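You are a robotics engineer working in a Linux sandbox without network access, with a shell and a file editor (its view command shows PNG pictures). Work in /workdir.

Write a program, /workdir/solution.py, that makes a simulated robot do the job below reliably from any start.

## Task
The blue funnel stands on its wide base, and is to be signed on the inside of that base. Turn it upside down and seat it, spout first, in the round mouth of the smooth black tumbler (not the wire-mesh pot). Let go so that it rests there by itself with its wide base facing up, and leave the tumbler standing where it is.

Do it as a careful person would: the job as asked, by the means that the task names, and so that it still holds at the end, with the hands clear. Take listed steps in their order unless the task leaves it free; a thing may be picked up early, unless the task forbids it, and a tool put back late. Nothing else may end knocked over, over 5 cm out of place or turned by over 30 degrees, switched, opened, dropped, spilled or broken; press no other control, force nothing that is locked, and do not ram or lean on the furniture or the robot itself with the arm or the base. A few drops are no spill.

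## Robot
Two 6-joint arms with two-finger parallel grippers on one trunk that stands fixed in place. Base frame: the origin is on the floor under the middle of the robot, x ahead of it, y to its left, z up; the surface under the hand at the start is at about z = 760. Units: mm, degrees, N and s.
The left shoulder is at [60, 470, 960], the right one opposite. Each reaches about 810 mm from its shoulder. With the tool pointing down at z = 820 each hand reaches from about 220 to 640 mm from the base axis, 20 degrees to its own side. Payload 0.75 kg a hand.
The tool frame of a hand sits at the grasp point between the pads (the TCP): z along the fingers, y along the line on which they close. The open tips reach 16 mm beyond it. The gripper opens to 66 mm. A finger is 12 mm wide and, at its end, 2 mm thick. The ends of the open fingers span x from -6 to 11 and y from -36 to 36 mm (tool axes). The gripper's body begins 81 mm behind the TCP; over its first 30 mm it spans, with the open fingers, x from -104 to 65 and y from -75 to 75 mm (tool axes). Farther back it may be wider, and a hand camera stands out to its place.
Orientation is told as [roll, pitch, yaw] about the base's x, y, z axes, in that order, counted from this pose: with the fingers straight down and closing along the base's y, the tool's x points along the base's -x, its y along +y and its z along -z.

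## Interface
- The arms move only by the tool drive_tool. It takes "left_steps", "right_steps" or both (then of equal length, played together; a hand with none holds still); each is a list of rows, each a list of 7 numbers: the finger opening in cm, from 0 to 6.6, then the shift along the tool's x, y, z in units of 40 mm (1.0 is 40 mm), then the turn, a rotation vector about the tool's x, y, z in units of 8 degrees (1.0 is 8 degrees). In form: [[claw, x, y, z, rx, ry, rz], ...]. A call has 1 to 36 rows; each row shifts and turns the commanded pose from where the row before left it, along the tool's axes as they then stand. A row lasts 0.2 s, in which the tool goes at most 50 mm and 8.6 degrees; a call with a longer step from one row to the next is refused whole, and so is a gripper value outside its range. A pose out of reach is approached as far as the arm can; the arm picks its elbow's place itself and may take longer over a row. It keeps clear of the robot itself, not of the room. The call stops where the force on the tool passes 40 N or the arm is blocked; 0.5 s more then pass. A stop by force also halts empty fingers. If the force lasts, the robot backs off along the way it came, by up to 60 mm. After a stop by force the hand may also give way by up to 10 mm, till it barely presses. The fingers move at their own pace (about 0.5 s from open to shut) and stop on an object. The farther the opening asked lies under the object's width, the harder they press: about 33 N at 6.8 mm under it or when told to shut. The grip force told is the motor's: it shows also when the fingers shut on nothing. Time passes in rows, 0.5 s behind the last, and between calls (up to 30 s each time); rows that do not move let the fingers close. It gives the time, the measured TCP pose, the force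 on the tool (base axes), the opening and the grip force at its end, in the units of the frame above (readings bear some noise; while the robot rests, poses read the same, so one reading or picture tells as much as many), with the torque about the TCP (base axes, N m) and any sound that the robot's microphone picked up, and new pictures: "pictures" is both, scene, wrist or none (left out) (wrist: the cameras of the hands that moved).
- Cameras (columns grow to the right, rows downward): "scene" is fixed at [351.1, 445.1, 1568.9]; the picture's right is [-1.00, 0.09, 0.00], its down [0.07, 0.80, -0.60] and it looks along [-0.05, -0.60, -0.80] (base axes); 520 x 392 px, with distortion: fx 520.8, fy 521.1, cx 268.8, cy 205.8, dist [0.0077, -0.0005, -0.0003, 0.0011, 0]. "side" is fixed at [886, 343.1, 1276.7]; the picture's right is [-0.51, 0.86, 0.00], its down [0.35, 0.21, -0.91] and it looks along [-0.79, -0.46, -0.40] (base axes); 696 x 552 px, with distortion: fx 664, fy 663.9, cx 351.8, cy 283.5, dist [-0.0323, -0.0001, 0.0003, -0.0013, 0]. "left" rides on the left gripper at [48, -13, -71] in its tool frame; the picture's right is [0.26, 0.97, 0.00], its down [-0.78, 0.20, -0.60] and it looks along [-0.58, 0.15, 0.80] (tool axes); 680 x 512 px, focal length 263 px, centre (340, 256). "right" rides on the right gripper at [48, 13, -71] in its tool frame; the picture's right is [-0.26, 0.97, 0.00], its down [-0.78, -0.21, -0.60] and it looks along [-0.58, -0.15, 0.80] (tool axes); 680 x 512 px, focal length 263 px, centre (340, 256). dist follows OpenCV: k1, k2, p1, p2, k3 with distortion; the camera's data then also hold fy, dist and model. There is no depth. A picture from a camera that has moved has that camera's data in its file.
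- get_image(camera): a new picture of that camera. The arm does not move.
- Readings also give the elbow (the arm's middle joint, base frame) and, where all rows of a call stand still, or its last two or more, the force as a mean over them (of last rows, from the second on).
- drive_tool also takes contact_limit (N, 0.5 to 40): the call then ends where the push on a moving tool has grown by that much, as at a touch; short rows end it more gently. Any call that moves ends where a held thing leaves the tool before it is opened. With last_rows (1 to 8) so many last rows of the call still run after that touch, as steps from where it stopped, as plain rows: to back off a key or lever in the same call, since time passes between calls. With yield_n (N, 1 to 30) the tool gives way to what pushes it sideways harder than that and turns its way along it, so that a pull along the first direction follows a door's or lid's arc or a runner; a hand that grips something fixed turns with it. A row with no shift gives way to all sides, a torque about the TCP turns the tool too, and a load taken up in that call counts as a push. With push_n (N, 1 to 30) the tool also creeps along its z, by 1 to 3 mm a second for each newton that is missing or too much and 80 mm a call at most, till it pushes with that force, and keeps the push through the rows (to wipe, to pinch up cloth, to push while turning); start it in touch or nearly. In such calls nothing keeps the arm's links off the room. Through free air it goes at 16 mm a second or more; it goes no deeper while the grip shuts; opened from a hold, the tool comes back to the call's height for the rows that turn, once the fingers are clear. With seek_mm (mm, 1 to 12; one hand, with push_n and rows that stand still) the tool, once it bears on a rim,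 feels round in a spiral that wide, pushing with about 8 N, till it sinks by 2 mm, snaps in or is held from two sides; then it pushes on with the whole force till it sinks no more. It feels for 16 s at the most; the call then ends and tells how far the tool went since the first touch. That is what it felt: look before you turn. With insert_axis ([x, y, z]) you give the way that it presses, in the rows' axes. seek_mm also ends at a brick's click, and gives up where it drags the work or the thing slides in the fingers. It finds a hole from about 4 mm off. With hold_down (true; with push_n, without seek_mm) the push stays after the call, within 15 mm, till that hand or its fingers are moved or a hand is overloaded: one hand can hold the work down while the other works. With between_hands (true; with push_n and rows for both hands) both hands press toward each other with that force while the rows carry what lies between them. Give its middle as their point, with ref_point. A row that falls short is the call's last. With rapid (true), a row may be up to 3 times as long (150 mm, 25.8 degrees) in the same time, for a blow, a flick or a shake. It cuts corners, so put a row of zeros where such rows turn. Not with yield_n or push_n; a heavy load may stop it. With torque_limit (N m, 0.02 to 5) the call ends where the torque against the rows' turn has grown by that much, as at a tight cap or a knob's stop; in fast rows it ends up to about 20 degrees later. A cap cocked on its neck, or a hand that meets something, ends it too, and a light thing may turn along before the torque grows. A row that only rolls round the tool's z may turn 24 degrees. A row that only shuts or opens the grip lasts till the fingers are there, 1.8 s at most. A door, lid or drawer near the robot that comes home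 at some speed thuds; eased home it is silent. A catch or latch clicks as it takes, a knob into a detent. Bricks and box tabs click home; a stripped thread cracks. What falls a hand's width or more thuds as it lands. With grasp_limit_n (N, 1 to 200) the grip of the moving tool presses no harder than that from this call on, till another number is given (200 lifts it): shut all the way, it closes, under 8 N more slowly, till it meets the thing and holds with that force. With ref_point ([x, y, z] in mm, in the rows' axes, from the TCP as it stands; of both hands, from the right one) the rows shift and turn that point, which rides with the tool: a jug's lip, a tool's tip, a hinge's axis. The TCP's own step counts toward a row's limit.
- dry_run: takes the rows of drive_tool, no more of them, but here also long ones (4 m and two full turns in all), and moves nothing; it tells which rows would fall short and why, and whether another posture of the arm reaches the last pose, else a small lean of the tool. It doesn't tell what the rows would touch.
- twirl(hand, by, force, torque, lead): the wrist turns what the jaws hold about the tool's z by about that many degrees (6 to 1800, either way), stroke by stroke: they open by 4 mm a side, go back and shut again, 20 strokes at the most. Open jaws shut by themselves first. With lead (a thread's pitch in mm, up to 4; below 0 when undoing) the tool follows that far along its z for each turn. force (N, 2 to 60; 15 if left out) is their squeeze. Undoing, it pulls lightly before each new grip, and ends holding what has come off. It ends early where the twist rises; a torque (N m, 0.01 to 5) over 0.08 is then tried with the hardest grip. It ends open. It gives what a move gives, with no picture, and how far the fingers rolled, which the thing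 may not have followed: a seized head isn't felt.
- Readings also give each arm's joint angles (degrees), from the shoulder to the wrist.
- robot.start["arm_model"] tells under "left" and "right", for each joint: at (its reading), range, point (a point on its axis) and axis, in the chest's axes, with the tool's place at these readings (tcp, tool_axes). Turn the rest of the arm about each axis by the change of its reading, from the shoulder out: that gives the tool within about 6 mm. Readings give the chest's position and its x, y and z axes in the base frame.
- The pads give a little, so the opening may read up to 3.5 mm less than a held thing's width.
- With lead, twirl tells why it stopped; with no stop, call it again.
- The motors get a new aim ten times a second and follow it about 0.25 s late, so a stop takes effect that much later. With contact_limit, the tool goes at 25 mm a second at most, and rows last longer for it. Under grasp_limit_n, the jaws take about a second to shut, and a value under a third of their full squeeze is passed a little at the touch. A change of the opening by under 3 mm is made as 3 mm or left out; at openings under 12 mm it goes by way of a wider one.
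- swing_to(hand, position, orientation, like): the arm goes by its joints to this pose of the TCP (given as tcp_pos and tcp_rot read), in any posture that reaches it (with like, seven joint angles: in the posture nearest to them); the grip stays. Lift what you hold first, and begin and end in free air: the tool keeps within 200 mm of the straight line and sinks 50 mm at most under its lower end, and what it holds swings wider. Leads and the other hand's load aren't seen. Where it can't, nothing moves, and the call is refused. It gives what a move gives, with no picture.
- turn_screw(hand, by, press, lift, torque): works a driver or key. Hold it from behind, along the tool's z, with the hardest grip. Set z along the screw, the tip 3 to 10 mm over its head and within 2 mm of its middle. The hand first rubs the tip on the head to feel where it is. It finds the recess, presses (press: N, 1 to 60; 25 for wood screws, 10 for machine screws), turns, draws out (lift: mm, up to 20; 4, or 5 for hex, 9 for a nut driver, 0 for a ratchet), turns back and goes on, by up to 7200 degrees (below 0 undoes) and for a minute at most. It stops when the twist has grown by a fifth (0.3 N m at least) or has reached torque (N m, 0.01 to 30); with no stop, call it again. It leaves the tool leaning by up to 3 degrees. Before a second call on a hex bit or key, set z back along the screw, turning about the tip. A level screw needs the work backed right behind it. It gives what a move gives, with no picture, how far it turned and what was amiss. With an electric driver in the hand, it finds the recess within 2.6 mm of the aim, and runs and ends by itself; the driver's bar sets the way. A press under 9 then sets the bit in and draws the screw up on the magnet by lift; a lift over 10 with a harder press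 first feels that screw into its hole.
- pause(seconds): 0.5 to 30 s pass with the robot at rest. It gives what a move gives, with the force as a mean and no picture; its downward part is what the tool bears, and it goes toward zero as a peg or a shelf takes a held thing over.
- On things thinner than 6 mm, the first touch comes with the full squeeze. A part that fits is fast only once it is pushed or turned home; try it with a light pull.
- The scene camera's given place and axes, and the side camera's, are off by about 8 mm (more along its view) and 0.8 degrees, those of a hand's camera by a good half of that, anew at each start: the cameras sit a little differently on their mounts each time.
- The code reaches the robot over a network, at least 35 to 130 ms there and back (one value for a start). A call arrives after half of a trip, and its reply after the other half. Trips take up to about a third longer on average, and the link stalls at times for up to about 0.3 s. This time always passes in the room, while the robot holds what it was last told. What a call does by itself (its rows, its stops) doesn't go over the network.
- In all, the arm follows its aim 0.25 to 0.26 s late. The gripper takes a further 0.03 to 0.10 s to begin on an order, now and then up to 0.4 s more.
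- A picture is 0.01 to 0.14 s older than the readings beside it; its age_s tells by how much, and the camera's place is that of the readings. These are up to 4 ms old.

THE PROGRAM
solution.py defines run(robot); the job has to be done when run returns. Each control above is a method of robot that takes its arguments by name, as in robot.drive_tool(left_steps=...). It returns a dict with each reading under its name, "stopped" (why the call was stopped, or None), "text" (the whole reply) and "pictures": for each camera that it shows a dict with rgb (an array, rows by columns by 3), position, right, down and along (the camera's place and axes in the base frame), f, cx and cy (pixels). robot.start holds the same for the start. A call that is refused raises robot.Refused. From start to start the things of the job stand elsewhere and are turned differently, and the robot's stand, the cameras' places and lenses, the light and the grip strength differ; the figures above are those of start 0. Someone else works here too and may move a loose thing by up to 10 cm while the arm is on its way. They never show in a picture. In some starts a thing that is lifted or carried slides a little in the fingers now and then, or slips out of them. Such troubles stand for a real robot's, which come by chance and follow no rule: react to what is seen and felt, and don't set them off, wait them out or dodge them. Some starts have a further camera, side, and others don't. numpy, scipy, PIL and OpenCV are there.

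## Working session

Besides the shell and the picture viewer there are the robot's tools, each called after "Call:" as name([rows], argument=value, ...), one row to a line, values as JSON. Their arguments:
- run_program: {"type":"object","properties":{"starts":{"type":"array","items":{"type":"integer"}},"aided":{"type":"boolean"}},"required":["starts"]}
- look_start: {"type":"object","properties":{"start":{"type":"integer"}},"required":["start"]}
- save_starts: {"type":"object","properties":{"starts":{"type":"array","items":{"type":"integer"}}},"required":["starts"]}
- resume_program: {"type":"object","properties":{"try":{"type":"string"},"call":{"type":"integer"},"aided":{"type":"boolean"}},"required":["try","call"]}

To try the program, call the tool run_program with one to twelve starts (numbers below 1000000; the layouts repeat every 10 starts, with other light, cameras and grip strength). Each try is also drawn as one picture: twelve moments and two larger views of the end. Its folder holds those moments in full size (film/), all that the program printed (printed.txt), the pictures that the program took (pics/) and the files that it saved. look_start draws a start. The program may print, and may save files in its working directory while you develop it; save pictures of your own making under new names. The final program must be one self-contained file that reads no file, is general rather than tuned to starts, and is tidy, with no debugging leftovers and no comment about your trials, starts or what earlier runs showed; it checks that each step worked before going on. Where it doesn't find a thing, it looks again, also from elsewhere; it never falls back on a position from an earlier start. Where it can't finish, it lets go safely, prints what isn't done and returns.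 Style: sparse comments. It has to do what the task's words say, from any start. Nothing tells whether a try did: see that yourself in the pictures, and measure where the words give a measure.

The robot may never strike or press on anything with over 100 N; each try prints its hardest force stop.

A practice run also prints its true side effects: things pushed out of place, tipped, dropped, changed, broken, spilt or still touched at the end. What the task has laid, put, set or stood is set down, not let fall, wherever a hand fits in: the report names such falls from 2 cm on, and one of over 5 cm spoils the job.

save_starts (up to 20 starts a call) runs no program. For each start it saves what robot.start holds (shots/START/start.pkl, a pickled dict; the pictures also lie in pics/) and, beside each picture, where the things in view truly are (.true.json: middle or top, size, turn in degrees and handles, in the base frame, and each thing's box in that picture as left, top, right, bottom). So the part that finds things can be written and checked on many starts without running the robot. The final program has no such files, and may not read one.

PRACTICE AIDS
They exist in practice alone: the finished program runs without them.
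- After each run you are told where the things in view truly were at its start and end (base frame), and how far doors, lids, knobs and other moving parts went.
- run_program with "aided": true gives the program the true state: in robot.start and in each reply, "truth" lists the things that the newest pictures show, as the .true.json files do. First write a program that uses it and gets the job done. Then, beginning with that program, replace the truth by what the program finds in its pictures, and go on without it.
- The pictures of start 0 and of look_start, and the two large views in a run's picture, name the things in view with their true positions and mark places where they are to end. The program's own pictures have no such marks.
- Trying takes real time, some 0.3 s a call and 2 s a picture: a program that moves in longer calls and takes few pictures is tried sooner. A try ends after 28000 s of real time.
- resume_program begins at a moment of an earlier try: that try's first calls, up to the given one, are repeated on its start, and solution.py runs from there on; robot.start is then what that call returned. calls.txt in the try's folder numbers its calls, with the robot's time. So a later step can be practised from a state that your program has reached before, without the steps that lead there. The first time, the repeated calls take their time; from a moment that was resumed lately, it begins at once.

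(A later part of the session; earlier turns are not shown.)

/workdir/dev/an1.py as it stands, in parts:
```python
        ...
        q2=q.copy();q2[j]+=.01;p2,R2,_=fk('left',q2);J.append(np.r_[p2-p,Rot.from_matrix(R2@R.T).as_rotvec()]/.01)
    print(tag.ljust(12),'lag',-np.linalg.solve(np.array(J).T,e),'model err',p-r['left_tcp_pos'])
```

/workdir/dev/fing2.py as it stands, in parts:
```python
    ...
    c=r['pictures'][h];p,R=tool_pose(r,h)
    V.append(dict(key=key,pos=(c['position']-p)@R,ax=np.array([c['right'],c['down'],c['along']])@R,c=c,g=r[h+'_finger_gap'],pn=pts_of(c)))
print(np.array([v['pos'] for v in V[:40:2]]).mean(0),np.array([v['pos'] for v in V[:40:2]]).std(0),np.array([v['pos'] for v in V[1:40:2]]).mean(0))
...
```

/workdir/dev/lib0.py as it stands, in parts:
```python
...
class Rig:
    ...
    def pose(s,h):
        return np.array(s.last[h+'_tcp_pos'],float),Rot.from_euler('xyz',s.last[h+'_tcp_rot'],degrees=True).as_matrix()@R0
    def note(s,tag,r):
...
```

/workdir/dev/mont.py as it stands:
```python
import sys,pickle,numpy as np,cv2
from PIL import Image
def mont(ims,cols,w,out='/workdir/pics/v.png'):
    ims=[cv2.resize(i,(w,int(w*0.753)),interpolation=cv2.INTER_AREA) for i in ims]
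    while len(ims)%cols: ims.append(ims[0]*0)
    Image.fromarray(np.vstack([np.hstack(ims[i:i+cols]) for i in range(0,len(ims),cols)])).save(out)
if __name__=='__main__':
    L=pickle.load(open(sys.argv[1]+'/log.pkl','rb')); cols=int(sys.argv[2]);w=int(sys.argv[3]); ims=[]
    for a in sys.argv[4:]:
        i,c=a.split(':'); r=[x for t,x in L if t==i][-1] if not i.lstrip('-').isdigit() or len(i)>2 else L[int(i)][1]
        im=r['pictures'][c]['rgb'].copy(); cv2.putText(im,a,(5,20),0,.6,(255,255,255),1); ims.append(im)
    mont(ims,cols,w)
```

View /workdir/pics/v.png

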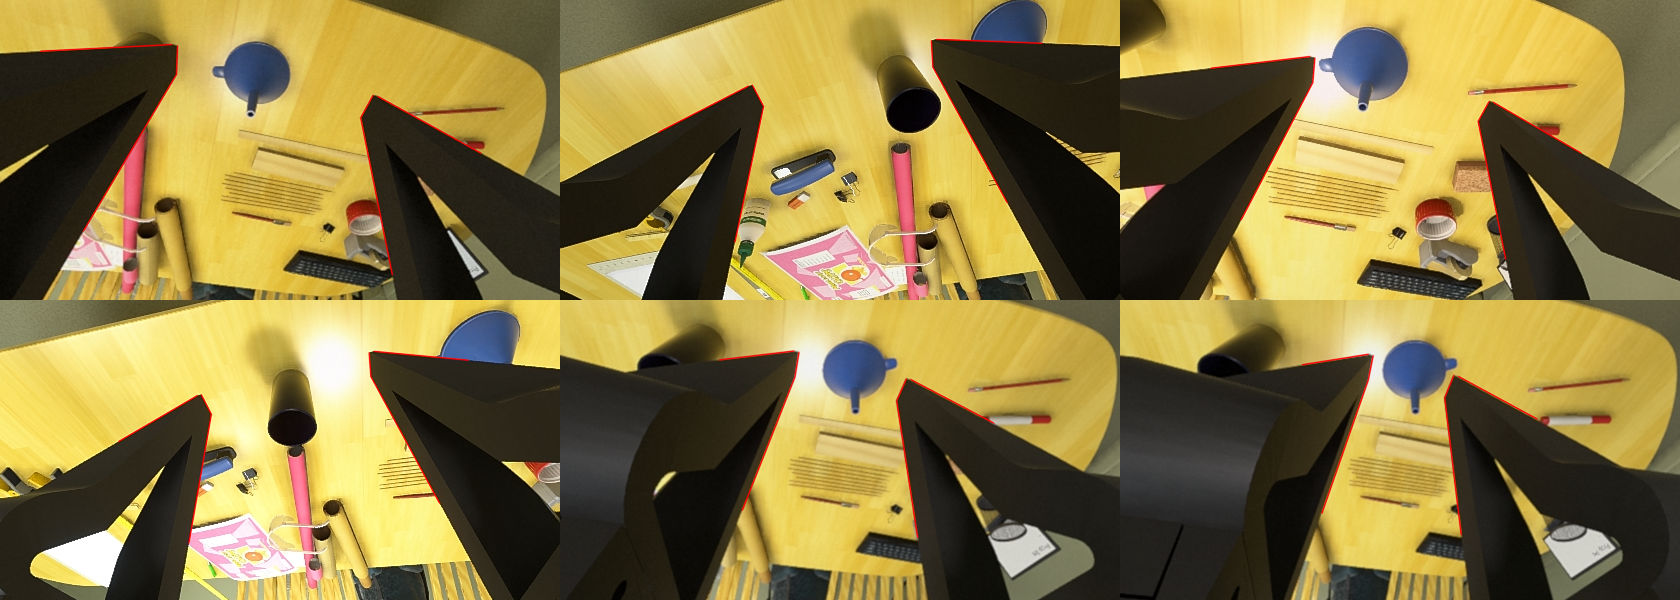

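```bash
cd /workdir/dev; cat > vis.py <<'E'
"""Turns the blue funnel over, by passing it from hand to hand, and seats it in the black tumbler.

Units are mm and radians, in the base frame. Things are found by fitting their outlines to the pictures.
"""
import copy

import cv2
import numpy as np
from scipy import ndimage
from scipy.spatial.transform import Rotation as Rot

DEG = np.pi / 180
UP = np.array([0.0, 0.0, 1.0])
HANDS = ("left", "right")
TABLE = 760.0

# (radius, height) of the funnel on its wide base: rim, rim band, neck, tip.
FUNNEL = [(57.5, 0.0), (57.3, 4.2), (7.8, 72.7), (5.8, 125.0)]
TUMBLER = [(29.0, 0.0), (36.5, 125.0)]
# Corners on the outline of a finger, and rough solids around all of it; y counts from the pad.
FINGER = [(7.7, 0.2, 16.5), (-2.2, 0.2, 16.5), (-18.6, 4.5, -31), (7.7, 1.9, 16.5), (14.6, 15.2, -16)]
FINGER_BULK = [[(x, y, 17.5) for x in (-3, 9) for y in (-1, 3)] + [(x, y, -50) for x in (-27, 25) for y in (4, 32)],
               [(x, y, z) for x in (-27, 24) for y in (4, 36) for z in (-36, -95)]]


# ---------------------------------------------------------------- geometry

def unit(v):
    v = np.asarray(v, float)
    return v / (np.linalg.norm(v, axis=-1, keepdims=True) + 1e-12)


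def norm(v):
    return float(np.linalg.norm(v))


def turn(rotvec):
    return Rot.from_rotvec(rotvec).as_matrix()


def rotvec(R):
    return Rot.from_matrix(R).as_rotvec()


def angle(a, b):
    return float(np.arccos(np.clip(unit(a) @ unit(b), -1, 1)))


def swing(a, b):
    """The shortest rotation that takes direction a to direction b."""
    return turn(unit(np.cross(a, b)) * angle(a, b))


def across(v, axis):
    return unit(v - axis * (v @ axis))


def heading(azimuth):
    return np.array([np.cos(azimuth), np.sin(azimuth), 0.0])


def frame(z, y=None):
    z = unit(z)
    y = across(np.eye(3)[np.argmin(abs(z))] if y is None else np.asarray(y, float), z)
    return np.stack([np.cross(y, z), y, z], 1)


def lathe(profile, n=72):
    a = np.linspace(0, 2 * np.pi, n, endpoint=False)
    rings = [np.stack([r * np.cos(a), r * np.sin(a), np.full(n, h)], 1) for r, h in profile]
    return np.vstack(rings)


def fingers(corners, gap):
    return [(np.array(corners, float) + [0, gap / 2, 0]) * [1, side, 1] for side in (-1, 1)]


def tool_pose(reply, hand):
    R = Rot.from_euler("xyz", reply[hand + "_tcp_rot"], degrees=True).as_matrix()
    return np.array(reply[hand + "_tcp_pos"], float), R @ np.diag([-1.0, 1.0, -1.0])


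# ---------------------------------------------------------------- vision

class Body:
    """Convex parts with a pose, and how far that pose may be off: shifts in base axes, turns in its own."""

    def __init__(self, parts, colour, p, R, slack):
        self.parts, self.colour = parts, colour
        self.p, self.R, self.slack = np.array(p, float), R, np.array(slack, float)
        self.tab = None

    @property
    def axis(self):
        return self.R[:, 2]

    def placed(self, V):
        return V @ self.R.T + self.p


FUNNEL_PARTS = [lathe(FUNNEL[:3]), lathe(FUNNEL[2:], 24)]
TUMBLER_PARTS = [lathe(TUMBLER)]


def make_funnel(p, axis, standing=False):
    """p is the middle of the wide base; the axis runs from there to the spout's tip."""
    slack = [60, 60, 0.5, 1e-3, 1e-3, 1e-4] if standing else [40, 40, 40, 15 * DEG, 15 * DEG, 1e-4]
    return Body(FUNNEL_PARTS, "blue", p, frame(axis), slack)


def make_tumbler(p):
    return Body(TUMBLER_PARTS, "dark", [p[0], p[1], TABLE], np.eye(3), [60, 60, 0.5, 1e-3, 1e-3, 1e-4])


class View:
    """A picture and its camera, whose pose is corrected by a shift and a spin about a pivot."""

    def __init__(self, name, picture):
        self.name = name
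        self.given = (np.array(picture["position"], float),
                      frame(picture["along"], picture["down"]))
        self.focal = np.array([picture["f"], picture.get("fy", picture["f"])], float)
        self.centre = np.array([picture["cx"], picture["cy"]], float) - 0.5
        self.dist = picture.get("dist")
        self.pivot, self.slack = self.given[0], np.array([8.0] * 3 + [0.6 * DEG] * 3)
        self.error = np.zeros(6)
        self.tool = None

        rgb = cv2.GaussianBlur(np.asarray(picture["rgb"], np.float32), (0, 0), 0.7)
        r, g, b = rgb[..., 0], rgb[..., 1], rgb[..., 2]
        self.shape = r.shape
        self.value = rgb.max(2)
        self.feature = {"blue": b - 0.6 * r - 0.4 * g, "dark": -(r + g) / 2}
        blueness = (b - r) / (b + r + 30)
        labels, _ = ndimage.label((blueness > 0.055) & (b > g) & (b > 32))
        self.blue = np.isin(labels, np.unique(labels[(blueness > 0.17) & (b > g + 8) & (labels > 0)]))
        self.dark = (self.value < 90) & (self.value - rgb.min(2) < 45) & ~self.blue
        self.hidden = np.zeros(self.shape, bool)

    def ride(self, tool, mount, gap):
        """Puts the camera on a hand, whose read pose is only roughly true."""
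        p, R = self.tool = tool
        self.given = (p + R @ mount[0], R @ mount[1])
        self.pivot, self.slack = p, np.array([8.0] * 3 + [2.5 * DEG] * 3)
        bulk = [V for corners in FINGER_BULK for V in fingers(corners, gap)]
        self.hidden = self.silhouette(Body(bulk, "dark", p, R, np.zeros(6))) & (self.value < 115) & ~self.blue
        self.hidden = ndimage.binary_dilation(self.hidden, iterations=2)

    def corrected(self, p, R):
        spin = turn(self.error[3:])
        return self.pivot + self.error[:3] + spin @ (p - self.pivot), spin @ R

    def project(self, P):
        p, R = self.corrected(*self.given)
        d = (P - p) @ R
        depth = d[..., 2]
        xy = d[..., :2] / np.maximum(depth, 2)[..., None]
        if self.dist is not None:
            k1, k2, p1, p2, k3 = self.dist
            x, y = xy[..., 0], xy[..., 1]
            s = np.minimum(x * x + y * y, 1.5)
            xy = xy * (1 + s * (k1 + s * (k2 + s * k3)))[..., None] + np.stack(
                [2 * p1 * x * y + p2 * (s + 2 * x * x), p1 * (s + 2 * y * y) + 2 * p2 * x * y], -1)
        return np.clip(xy, -40, 40) * self.focal + self.centre, depth

    def at_height(self, uv, z):
        p, R = self.corrected(*self.given)
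        ray = R @ np.append((uv - self.centre) / self.focal, 1)
        return p + ray * (z - p[2]) / ray[2] if ray[2] * (z - p[2]) > 0 else None

    def contains(self, uv, margin=1):
        return np.all((uv > margin) & (uv < np.array(self.shape[::-1]) - 1 - margin), axis=-1)

    def pick(self, image, uv):
        col = np.clip(np.rint(uv[..., 0]).astype(int), 0, self.shape[1] - 1)
        row = np.clip(np.rint(uv[..., 1]).astype(int), 0, self.shape[0] - 1)
        return image[row, col]

    def hulls(self, body):
        found = []
        for V in body.parts:
            uv, depth = self.project(body.placed(V))
            if depth.max() > 10:
                order = cv2.convexHull(uv.astype(np.float32), returnPoints=False)[:, 0]
                found.append((V[order], uv[order], depth[order]))
        return found

    def silhouette(self, body):
        mask = np.zeros(self.shape, np.uint8)
        for _, uv, _ in self.hulls(body):
            cv2.fillConvexPoly(mask, np.rint(uv * 8).astype(np.int32), 1, shift=3)
        return mask > 0

    def outline(self, body, step=4.0):
        """Points of the body on its outline, with their outward normals and the length each stands for."""
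        hulls, rows = self.hulls(body), [np.zeros((0, 8))]
        for k, (V, uv, depth) in enumerate(hulls):
            edge = np.roll(uv, -1, 0) - uv
            length = np.linalg.norm(edge, axis=1)
            count = np.clip(np.ceil(length / step), 1, 80).astype(int) * (np.minimum(depth, np.roll(depth, -1)) > 10)
            i = np.repeat(np.arange(len(V)), count)
            s = (np.arange(len(i)) - np.repeat(np.cumsum(count) - count, count) + 0.5) / count[i]
            X = V[i] + s[:, None] * (np.roll(V, -1, 0)[i] - V[i])
            at = self.project(body.placed(X))[0]
            normal = unit(edge[i][:, ::-1] * [1, -1])
            keep = self.contains(at, 4)
            for _, other, _ in hulls[:k] + hulls[k + 1:]:
                out = unit((np.roll(other, -1, 0) - other)[:, ::-1] * [1, -1])
                keep &= ((at + normal) @ out.T - (other * out).sum(1)).max(1) > 0.5
            rows.append(np.column_stack([X, at, normal, length[i] / count[i]])[keep])
        rows = np.vstack(rows)
        return rows[:, :3], rows[:, 3:5], rows[:, 5:7], rows[:, 7]

    def edges(self, body, reach):
        """Seeks the body's edge within reach of each outline point."""
        X, at, normal, length = self.outline(body)
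        t = np.arange(-reach - 4, reach + 4.1, 0.5)
        uv = at[:, None] + normal[:, None] * t[None, :, None]
        line = ndimage.map_coordinates(self.feature[body.colour], [uv[..., 1], uv[..., 0]], order=1, mode="nearest")
        slope = np.roll(line, 2, 1) - np.roll(line, -2, 1)
        inner = lambda a, px=2.5: np.roll(a, int(2 * px), 1)
        outer = lambda a, px=3.0: np.roll(a, -int(2 * px), 1)
        blue, value = self.pick(self.blue, uv), self.pick(self.value, uv)
        free = self.contains(uv) & ~self.pick(self.hidden, uv)
        good = (slope > 10) & (slope >= inner(slope, 0.5)) & (slope > outer(slope, 0.5)) & (abs(t) <= reach)
        good &= inner(free) & outer(free)
        if body.colour == "blue":
            good &= inner(blue) & ~outer(blue)
        else:
            good &= (inner(value) < 0.72 * outer(value)) & (inner(value, 4) < 135) & ~outer(blue) & ~inner(blue)
        best = np.argmax(good * np.sqrt(abs(slope)) / (1 + (t / reach) ** 2), axis=1)
        rows = np.arange(len(X))
        a, b, c = (slope[rows, np.clip(best + k, 0, len(t) - 1)] for k in (-1, 0, 1))
        offset = t[best] + 0.25 * (a - c) / np.minimum(a - 2 * b + c, -1e-6)
        ok = good[rows, best]
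        return X[ok], (at + normal * offset[:, None])[ok], normal[ok], length[ok]


def fit(views, bodies, reaches=(24, 16, 10, 6, 4, 3, 2)):
    """Adjusts the bodies and the cameras together. Returns the length of outline met by an edge, per body and view."""
    priors = [(b.p.copy(), b.R.copy()) for b in bodies]
    pairs = [(i, j) for i in range(len(bodies)) for j in range(len(views))]
    first_view, first_bias = 6 * len(bodies), 6 * (len(bodies) + len(views))
    slack = np.concatenate([x.slack for x in bodies + views] + [np.full(len(pairs), 0.3)])
    bias, met = np.zeros(len(pairs)), np.zeros((len(bodies), len(views)))
    for reach in reaches:
        found = [views[j].edges(bodies[i], reach) for i, j in pairs]
        for _ in range(3):
            state = [np.append(b.p - p, rotvec(R.T @ b.R)) for b, (p, R) in zip(bodies, priors)]
            H = np.diag(slack ** -2)
            g = H @ np.concatenate(state + [v.error for v in views] + [bias])
            for k, ((i, j), (X, target, normal, length)) in enumerate(zip(pairs, found)):
                body, view = bodies[i], views[j]
                P = body.placed(X)
                uv, depth = view.project(P)
                r = ((uv - target) * normal).sum(1) + bias[k]
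                pull = np.column_stack([normal * view.focal, -(normal * (uv - view.centre)).sum(1)])
                pull = pull @ view.corrected(*view.given)[1].T / np.maximum(depth, 10)[:, None]
                J = np.column_stack([pull, np.cross(X, pull @ body.R), -pull,
                                     -np.cross(P - view.pivot - view.error[:3], pull), np.ones(len(r))])
                scale = max(0.5, reach / 4)
                w = length / 10 / (scale ** 2 + r ** 2)
                at = np.r_[6 * i:6 * i + 6, first_view + 6 * j:first_view + 6 * j + 6, first_bias + k]
                H[np.ix_(at, at)] += J.T @ (J * w[:, None])
                g[at] += J.T @ (w * r)
                met[i, j] = length[abs(r) < 1.2].sum()
            step = -np.linalg.solve(H, g)
            for i, body in enumerate(bodies):
                body.p, body.R = body.p + step[6 * i:6 * i + 3], body.R @ turn(step[6 * i + 3:6 * i + 6])
            for j, view in enumerate(views):
                view.error = view.error + step[first_view + 6 * j:first_view + 6 * j + 6]
            bias = bias + step[first_bias:]
    return met


def fit_mount(reply, hand):
    """Where the hand's camera sits in the tool frame, from the outline of the open fingers; and how well that fits."""
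    p, R = tool_pose(reply, hand)
    view = View(hand, reply["pictures"][hand])
    view.given = ((view.given[0] - p) @ R, R.T @ view.given[1])
    view.pivot, view.slack = view.given[0], np.array([5.0] * 3 + [0.35 * DEG] * 3)
    pair = Body(fingers(FINGER, reply[hand + "_finger_gap"]), "dark", np.zeros(3), np.eye(3), [1e-3] * 3 + [1e-5] * 3)
    best = (0.0, view.given)
    for guess in (0, -10, 10):
        view.error = np.append(guess * view.given[1][:, 2], np.zeros(3))
        met = fit([view], [pair], (26, 18, 12, 8, 5, 3, 2)).sum()
        if met > best[0]:
            best = (met, view.corrected(*view.given))
    return best[1], best[0]
E
cat > t1.py <<'E'
import pickle,json,time
from vis import *
from PIL import Image
np.set_printoptions(precision=1,suppress=True,linewidth=170)
ims=[]
def overlay(v,rgb):
    im=rgb.copy(); im[v.hidden]=im[v.hidden]//2+np.uint8([90,0,0]); im[v.blue]=(0,120,255); im[v.dark&~v.hidden]//=2
    return im
for s in range(20):
    d=pickle.load(open(f'../shots/{s}/start.pkl','rb'))
    for h in HANDS:
        t=time.time();m,met=fit_mount(d,h);p,R=tool_pose(d,h)
        if s<6 or met<450: print(s,h,m[0]-(d['pictures'][h]['position']-p)@R,round(met),round(time.time()-t,2))
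    if s in(1,6,9):
        for c in('left','scene','side'):
            v=View(c,d['pictures'][c])
            if c=='left': v.ride(tool_pose(d,c),fit_mount(d,c)[0],66)
            ims.append(overlay(v,d['pictures'][c]['rgb']))
L=dict(pickle.load(open('../runs/002_start2/log.pkl','rb')))
m=fit_mount(L['930'],'left')[0]
for tag in('gap4','gap2','gap0'):
    d=L[tag];v=View('left',d['pictures']['left']);v.ride(tool_pose(d,'left'),m,d['left_finger_gap']);ims.append(overlay(v,d['pictures']['left']['rgb']))
from mont import mont
mont(ims,4,420)
E
python3 t1.py
```

```text
0 left [-3.8  3.4  6.6] 639 0.2
0 right [-2.8 -2.  -1.5] 506 0.18
1 left [ 0.9 -1.3 -1.3] 543 0.19
1 right [ 1.1 -2.1 -4.8] 477 0.18
2 left [-3.4 -1.6 -3.4] 513 0.18
2 right [ 2.  -0.5  2.8] 528 0.18
3 left [ 2.7 -1.  -3.8] 520 0.18
3 right [-7.3 -2.4  5.1] 556 0.19
4 left [ 9.1 -2.1 -0.8] 544 0.18
4 right [-8.1 -6.4  5. ] 625 0.18
5 left [-2.   1.8  5.9] 633 0.19
5 right [3.1 2.6 0.6] 555 0.18
17 right [ 2.8 -3.1 -5. ] 448 0.18
```

View /workdir/pics/v.png

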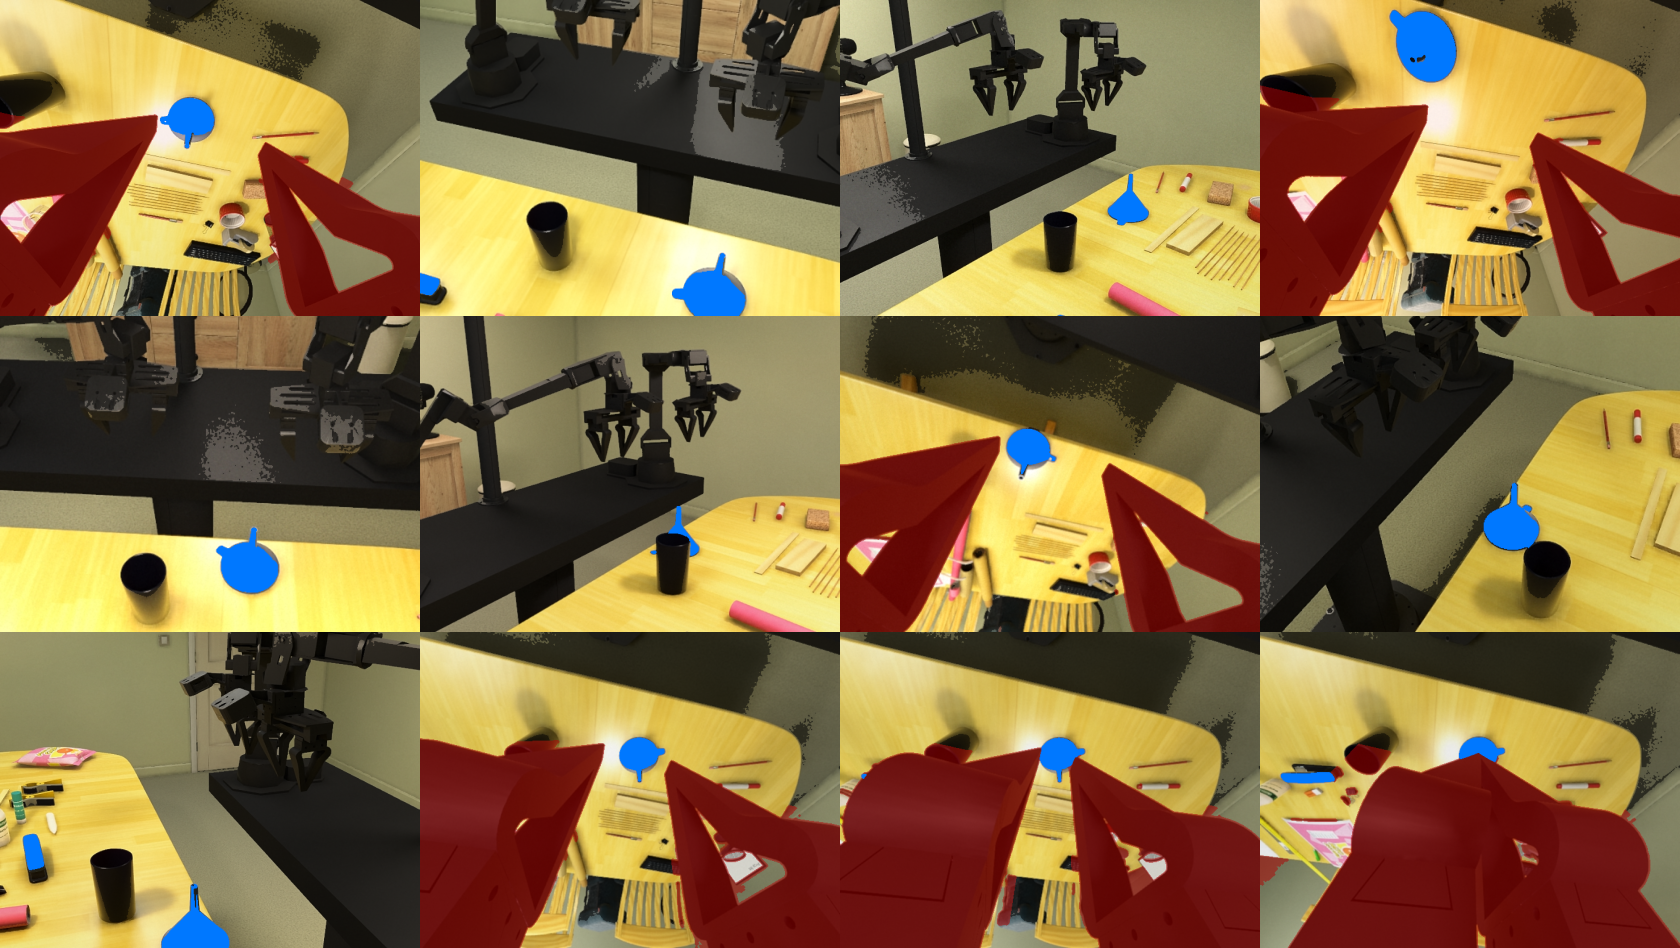

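```bash
cd /workdir/dev; python3 - <<'E'
s=open('vis.py').read()
s=s.replace("""        self.hidden = np.zeros(self.shape, bool)
""","""        sheen = ndimage.binary_dilation(self.blue, iterations=7) & (blueness > -0.08) & ~self.dark
        self.bluish = self.blue | (sheen & (self.value < 200))
        self.hidden = np.zeros(self.shape, bool)
""")
s=s.replace("good &= inner(blue) & ~outer(blue)","good &= inner(self.pick(self.bluish, uv)) & ~outer(blue)")
s=s.replace("""[(x, y, z) for x in (-27, 24) for y in (4, 36) for z in (-36, -95)]]""","""[(x, y, z) for x in (-27, 23) for y in (4, 30) for z in (-42, -95)]]""")
s+='''

def best_shift(view, body, reach):
    """The shift in pixels, within reach, that lays the body's silhouette best on its colour."""
    if body.colour == "blue":
        score = view.blue * 1.0 - ~(view.bluish | view.dark | view.hidden)
    else:
        score = np.where(view.hidden | view.blue, 0.0, np.where(view.value < 110, 1.0, -1.0))
    shape = view.silhouette(body)
    if shape.sum() < 50:
        return np.zeros(2)
    rim = ndimage.binary_dilation(shape, iterations=6)
    rows, cols = ndimage.find_objects(rim * 1)[0]
    stencil = shape * 1.0 - (rim & ~shape) * (body.colour == "dark") * 2.0
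    window = np.pad(score, reach)[rows.start:rows.stop + 2 * reach, cols.start:cols.stop + 2 * reach]
    match = cv2.matchTemplate(window.astype(np.float32), stencil[rows, cols].astype(np.float32), cv2.TM_CCORR)
    dv, du = np.mgrid[-reach:reach + 1, -reach:reach + 1]
    k = np.argmax(match - 0.04 * shape.sum() * np.hypot(du, dv) / reach)
    return np.array([du.flat[k], dv.flat[k]], float)


def aim_view(view, body, reach):
    """Turns the camera so that the body is expected about where it shows."""
    du, dv = best_shift(view, body, reach) / view.focal
    p, R = view.corrected(*view.given)
    depth = view.project(body.p + 50 * body.axis)[1]
    ray = unit(body.p + 50 * body.axis - p)
    moved = unit(ray + (R @ [du, dv, 0]) * depth / norm(body.p + 50 * body.axis - p))
    spin = swing(moved, ray) @ turn(view.error[3:])
    view.error = np.append(p - view.pivot - spin @ (view.given[0] - view.pivot), rotvec(spin))


def slide_body(view, body, reach):
    """Slides the body at its height to about where it shows."""
    middle = body.p + 45 * body.axis
    there = view.at_height(view.project(middle)[0] + best_shift(view, body, reach), middle[2])
    if there is not None:
        body.p = body.p + there - middle


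def agreement(view, body):
    """How well a picture bears out the body: the share of its outline met, the share of its area in its colour."""
    shape = ndimage.binary_erosion(view.silhouette(body), iterations=2) & ~view.hidden
    X, target, normal, length = view.edges(body, 2)
    close = abs(((view.project(body.placed(X))[0] - target) * normal).sum(1)) < 1.3
    around = cv2.arcLength(cv2.convexHull(view.project(body.placed(np.vstack(body.parts)))[0].astype(np.float32)), True)
    if body.colour == "blue":
        right, judged = view.bluish, ~view.dark
    else:
        right, judged = view.value < 150, ~view.bluish
    return length[close].sum() / max(around, 1), (shape & right & judged).sum() / max((shape & judged).sum(), 40)


def on_table(p):
    return 180 < p[0] < 850 and abs(p[1]) < 750


def tumbler_guesses(view):
    """Places on the table where a dark shape like the tumbler's shows."""
    grid = np.stack(np.meshgrid(np.arange(220, 800, 8.0), np.arange(-700, 700, 8.0), [TABLE]), -1)[:, :, 0]
    away = unit((grid - view.given[0]) * [1, 1, 0])
    side = np.cross(UP, away)
    (r0, _), (r1, top) = TUMBLER
    probes = [(a, top, 1) for a in range(-90, 91, 30)] + [(a, 0, -1) for a in (140, 180, 220)]
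    probes += [(a, h, 0) for a in (-90, 90) for h in (25, 50, 75, 100)]
    score = np.zeros(grid.shape[:2])
    for a, h, lift in probes:
        out, r = away * np.cos(a * DEG) + side * np.sin(a * DEG), r0 + (r1 - r0) * h / top
        (u, depth), (v, _) = (view.project(grid + out * (r + d) + UP * (h + 0.5 * d * lift)) for d in (-7, 8))
        inside, outside = view.pick(view.value, u), view.pick(view.value, v)
        score += view.contains(u) & (depth > 50) & ~view.pick(view.hidden, u) & (inside < np.minimum(135, 0.72 * outside))
    for h in (top, 0.7 * top):
        score *= view.pick(view.value, view.project(grid + UP * h)[0]) < 80
    peaks = (score == ndimage.maximum_filter(score, 9)) & (score >= 0.5 * len(probes))
    guesses = []
    for p in grid[peaks][np.argsort(-score[peaks])]:
        if all(norm(p - q) > 40 for q in guesses):
            guesses.append(p)
    return guesses[:4]


def mouth_is_black(view, tumbler):
    uv = view.project(tumbler.placed(lathe([(8, 125), (16, 125), (24, 125)], 24)))[0]
    seen = view.contains(uv) & ~view.pick(view.hidden | view.bluish, uv)
    return seen.sum() < 12 or np.percentile(view.pick(view.value, uv[seen]), 90) < 60


def funnel_guesses(view):
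    """Resting poses of the funnel, on its base or on its side, that might explain each blue patch."""
    (rim, _), (tip, length) = FUNNEL[0], FUNNEL[-1]
    dip = np.arctan2(rim - tip, length)
    labels, _ = ndimage.label(view.blue)
    sizes = np.bincount(labels.ravel())[1:]
    for k in np.argsort(-sizes)[:4]:
        p = view.at_height(np.array(ndimage.center_of_mass(labels == k + 1))[::-1], TABLE + 35)
        if p is None or not on_table(p) or sizes[k] * (view.project(p)[1] / view.focal[0]) ** 2 < 2000:
            continue
        yield make_funnel([p[0], p[1], TABLE], UP, standing=True)
        for azimuth in np.arange(12) * 30 * DEG:
            axis = heading(azimuth) * np.cos(dip) - UP * np.sin(dip)
            lying = make_funnel(np.append(p[:2] - 25 * axis[:2], TABLE + rim * np.cos(dip)), axis)
            lying.R, lying.slack = frame(axis, UP), np.array([60, 60, 3, 3 * DEG, 30 * DEG, 1e-4])
            yield lying


def detect(view, colour):
    """The funnel or the tumbler that this picture shows best, if it shows one, with a score."""
    guesses = funnel_guesses(view) if colour == "blue" else map(make_tumbler, tumbler_guesses(view))
    best = (0.0, None)
    for body in guesses:
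        trial = copy.copy(view)
        for reach in (30, 10):
            slide_body(trial, body, reach)
        fit([trial], [body], (12, 8, 5, 3, 2))
        outline, area = agreement(trial, body)
        if outline > max(0.5, best[0]) and area > 0.9 and (colour == "blue" or mouth_is_black(trial, body)):
            best = (outline, body)
            if outline > 0.85:
                break
    return best
'''
open('vis.py','w').write(s)
E
cat > t2.py <<'E'
import pickle,json,time,sys
from vis import *
np.set_printoptions(precision=0,suppress=True,linewidth=170)
def truth(s):
    th={}
    for c in('scene','left','right','side'):
        try: L=json.load(open(f'../shots/{s}/pics/000_{c}.true.json'))['things']
        except: continue
        for t in L: th[t['name']]=t
    t=th['funnel'];yaw=t['yaw']*DEG
    return np.array(t['centre'])-10*heading(yaw),yaw,np.array(th['black tumbler']['centre'])
def views(d):
    V=[]
    for c,p in d['pictures'].items():
        v=View(c,p)
        if c in HANDS: v.ride(tool_pose(d,c),fit_mount(d,c)[0],d[c+'_finger_gap'])
        V.append(v)
    return V
if __name__=='__main__':
  for s in map(int,sys.argv[1:]):
    d=pickle.load(open(f'../shots/{s}/start.pkl','rb'));F,yaw,T=truth(s);t=time.time();out=''
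    for v in views(d):
        out+=f' | {v.name[:2]}'
        for col,P in(('blue',F),('dark',T)):
            sc,b=detect(v,col)
            out+=' -' if b is None else f' {col[0]}{sc:.2f}:{norm((b.p-P)[:2]):.0f}'+('L' if b.axis[2]<.9 else '')
    print(s,out,round(time.time()-t,1))
E
python3 t2.py $(seq 0 19)
```

```text
0  | sc b0.85:10 d0.79:5 | ri - d0.73:13 | le b0.84:1 - | si - d0.94:13 6.6
1  | sc - d0.87:9 | ri - d0.78:21 | le b0.92:7 - | si b0.99:20 d0.85:6 2.5
2  | sc b0.97:12 d0.56:14 | ri - d0.92:24 | le b0.91:16 - | si b1.04:5 d0.62:14 2.7
3  | sc b0.98:1 d0.66:7 | ri - d0.97:14 | le b0.84:8 - | si b0.78:12 - 3.9
4  | sc b0.79:5 d0.97:6 | ri b0.84:16 d0.63:17 | le b0.87:14 d0.70:36 | si - d0.72:1 3.8
5  | sc - d0.68:15 | ri - d0.84:18 | le b0.96:16 - | si b0.53:11 d0.77:4 2.8
6  | sc b0.98:10 - | ri b0.69:32 d0.62:10 | le b0.93:4 - | si b0.65:12 d0.53:5 2.4
7  | sc b0.58:8 d0.88:10 | ri - d0.70:17 | le b1.00:5 - | si b0.76:6 d0.52:15 2.5
8  | sc - d0.82:7 | ri - d0.94:8 | le b0.89:3 - | si b1.01:14 d0.88:8 3.9
9  | sc b0.96:7 d0.69:3 | ri - d0.86:3 | le b0.75:10 - | si b0.63:16 d0.64:19 5.1
10  | sc b0.65:20 d0.67:11 | ri - d0.53:15 | le b0.71:1 - | si b0.93:16 d0.64:8 4.1
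11  | sc b0.80:12 d0.94:11 | ri - d0.92:25 | le b0.91:10 - | si b0.99:11 d0.72:31 3.4
12  | sc b0.97:7 - | ri - d0.75:16 | le b0.86:16 - | si b1.04:22 d0.71:11 3.0
13  | sc b1.01:2 d0.66:1 | ri - d0.86:18 | le b0.84:7 - | si b1.00:7 d0.86:11 3.5
14  | sc - d0.98:28 | ri b0.70:21 d0.66:10 | le b0.88:13 - | si b0.92:8 d0.73:14 3.1
15  | sc b0.97:7 d1.00:10 | ri - d0.91:21 | le - - | si b0.90:8 d0.55:3 1.1
16  | sc - d0.92:23 | ri b0.96:11 - | le b0.95:4 - | si b0.96:14 d0.67:12 1.6
17  | sc b0.65:6 d0.68:4 | ri - - | le b0.80:15 - | si b0.52:4 d0.63:3 4.0
18  | sc b1.00:17 d0.82:30 | ri - d0.91:8 | le b0.77:6 - | si b0.91:13 d0.59:9 2.1
19  | sc b1.03:8 d0.52:16 | ri - d0.94:2 | le b0.64:7 - | si b0.57:8 d0.79:2 3.4
```

```bash
cd /workdir/dev; cat > draw.py <<'E'
from vis import *
from PIL import Image
def crop(view,rgb,bodies,size=330,margin=14,reach=3):
    uv=np.vstack([view.project(b.placed(np.vstack(b.parts)))[0] for b in bodies]); uv=np.clip(uv,0,view.shape[::-1])
    c=(uv.min(0)+uv.max(0))/2;h=max(uv.max(0)-uv.min(0))/2+margin;k=size/(2*h)
    M=np.array([[k,0,size/2-k*c[0]],[0,k,size/2-k*c[1]]]);im=cv2.warpAffine(rgb,M,(size,size),flags=cv2.INTER_CUBIC)
    for b in bodies:
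        for pts,col in((view.outline(b)[1],(255,0,0)),(view.edges(b,reach)[1],(0,255,0))):
            for u in pts@M[:,:2].T+M[:,2]: cv2.circle(im,tuple(np.rint(u*8).astype(int)),8,col,-1,cv2.LINE_AA,3)
    return im
def sheet(ims,cols,out='/workdir/pics/v.png'):
    ims=list(ims)
    while len(ims)%cols: ims.append(ims[0]*0)
    Image.fromarray(np.vstack([np.hstack(ims[i:i+cols]) for i in range(0,len(ims),cols)])).save(out)
E
cat > t3.py <<'E'
from t2 import *
from draw import *
import vis
ims=[];S=[]
for s in range(20):
    d=pickle.load(open(f'../shots/{s}/start.pkl','rb'));F,yaw,T=truth(s)
    for v in views(d):
        b=make_tumbler(T);aim_view(v,b,25);fit([v],[b],(10,6,4,3,2));o,a=agreement(v,b)
        if o>.5: S.append((v,b))
        if (s,v.name) in[(2,'scene'),(2,'right'),(6,'scene'),(10,'right'),(17,'right'),(7,'right'),(0,'side'),(8,'side'),(11,'scene'),(4,'right')]: ims.append(crop(v,d['pictures'][v.name]['rgb'],[b]))
sheet(ims,5)
for it in range(3):
    H=[];Rr=[]
    for v,b in S:
        b.parts=[lathe(TUMBLER)];fit([v],[b],(4,3,2))
        X,t,n,l=v.edges(b,4);uv,dep=v.project(b.placed(X));rad=unit(X*[1,1,0]);g=((v.project(b.placed(X+rad))[0]-uv)*n).sum(1)
        ok=g>0.8*v.focal[0]/dep;H+=list(X[ok,2]);Rr+=list((((t-uv)*n).sum(1)/g)[ok])
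    H=np.array(H);Rr=np.array(Rr)
    print(TUMBLER,[(int(h),round(float(np.median(Rr[abs(H-h)<6])),2),int((abs(H-h)<6).sum())) for h in np.linspace(0,125,11)])
    k=np.polyfit(H[(H>15)&(abs(Rr)<3)],Rr[(H>15)&(abs(Rr)<3)],1);TUMBLER[0]=(TUMBLER[0][0]+k[1]-k[0]*0-np.polyval(k,125),0.)
E
python3 t3.py
```

```text
[(29.0, 0.0), (36.5, 125.0)] [(0, 0.93, 924), (12, 0.68, 128), (25, 0.57, 151), (37, 0.53, 170), (50, 1.05, 167), (62, 0.79, 185), (75, 0.69, 170), (87, 0.45, 172), (100, 0.04, 165), (112, -0.26, 165), (125, -0.04, 1254)]
[(np.float64(30.158157293368816), 0.0), (36.5, 125.0)] [(0, 0.62, 923), (12, 0.35, 131), (25, 0.2, 146), (37, 0.3, 166), (50, 0.79, 167), (62, 0.62, 178), (75, 0.51, 168), (87, 0.3, 166), (100, 0.01, 162), (112, -0.2, 168), (125, -0.03, 1241)]
[(np.float64(30.947072021654403), 0.0), (36.5, 125.0)] [(0, 0.39, 921), (12, 0.25, 129), (25, 0.05, 150), (37, 0.19, 163), (50, 0.54, 164), (62, 0.47, 178), (75, 0.36, 166), (87, 0.21, 164), (100, 0.03, 162), (112, -0.2, 166), (125, 0.01, 1227)]
```

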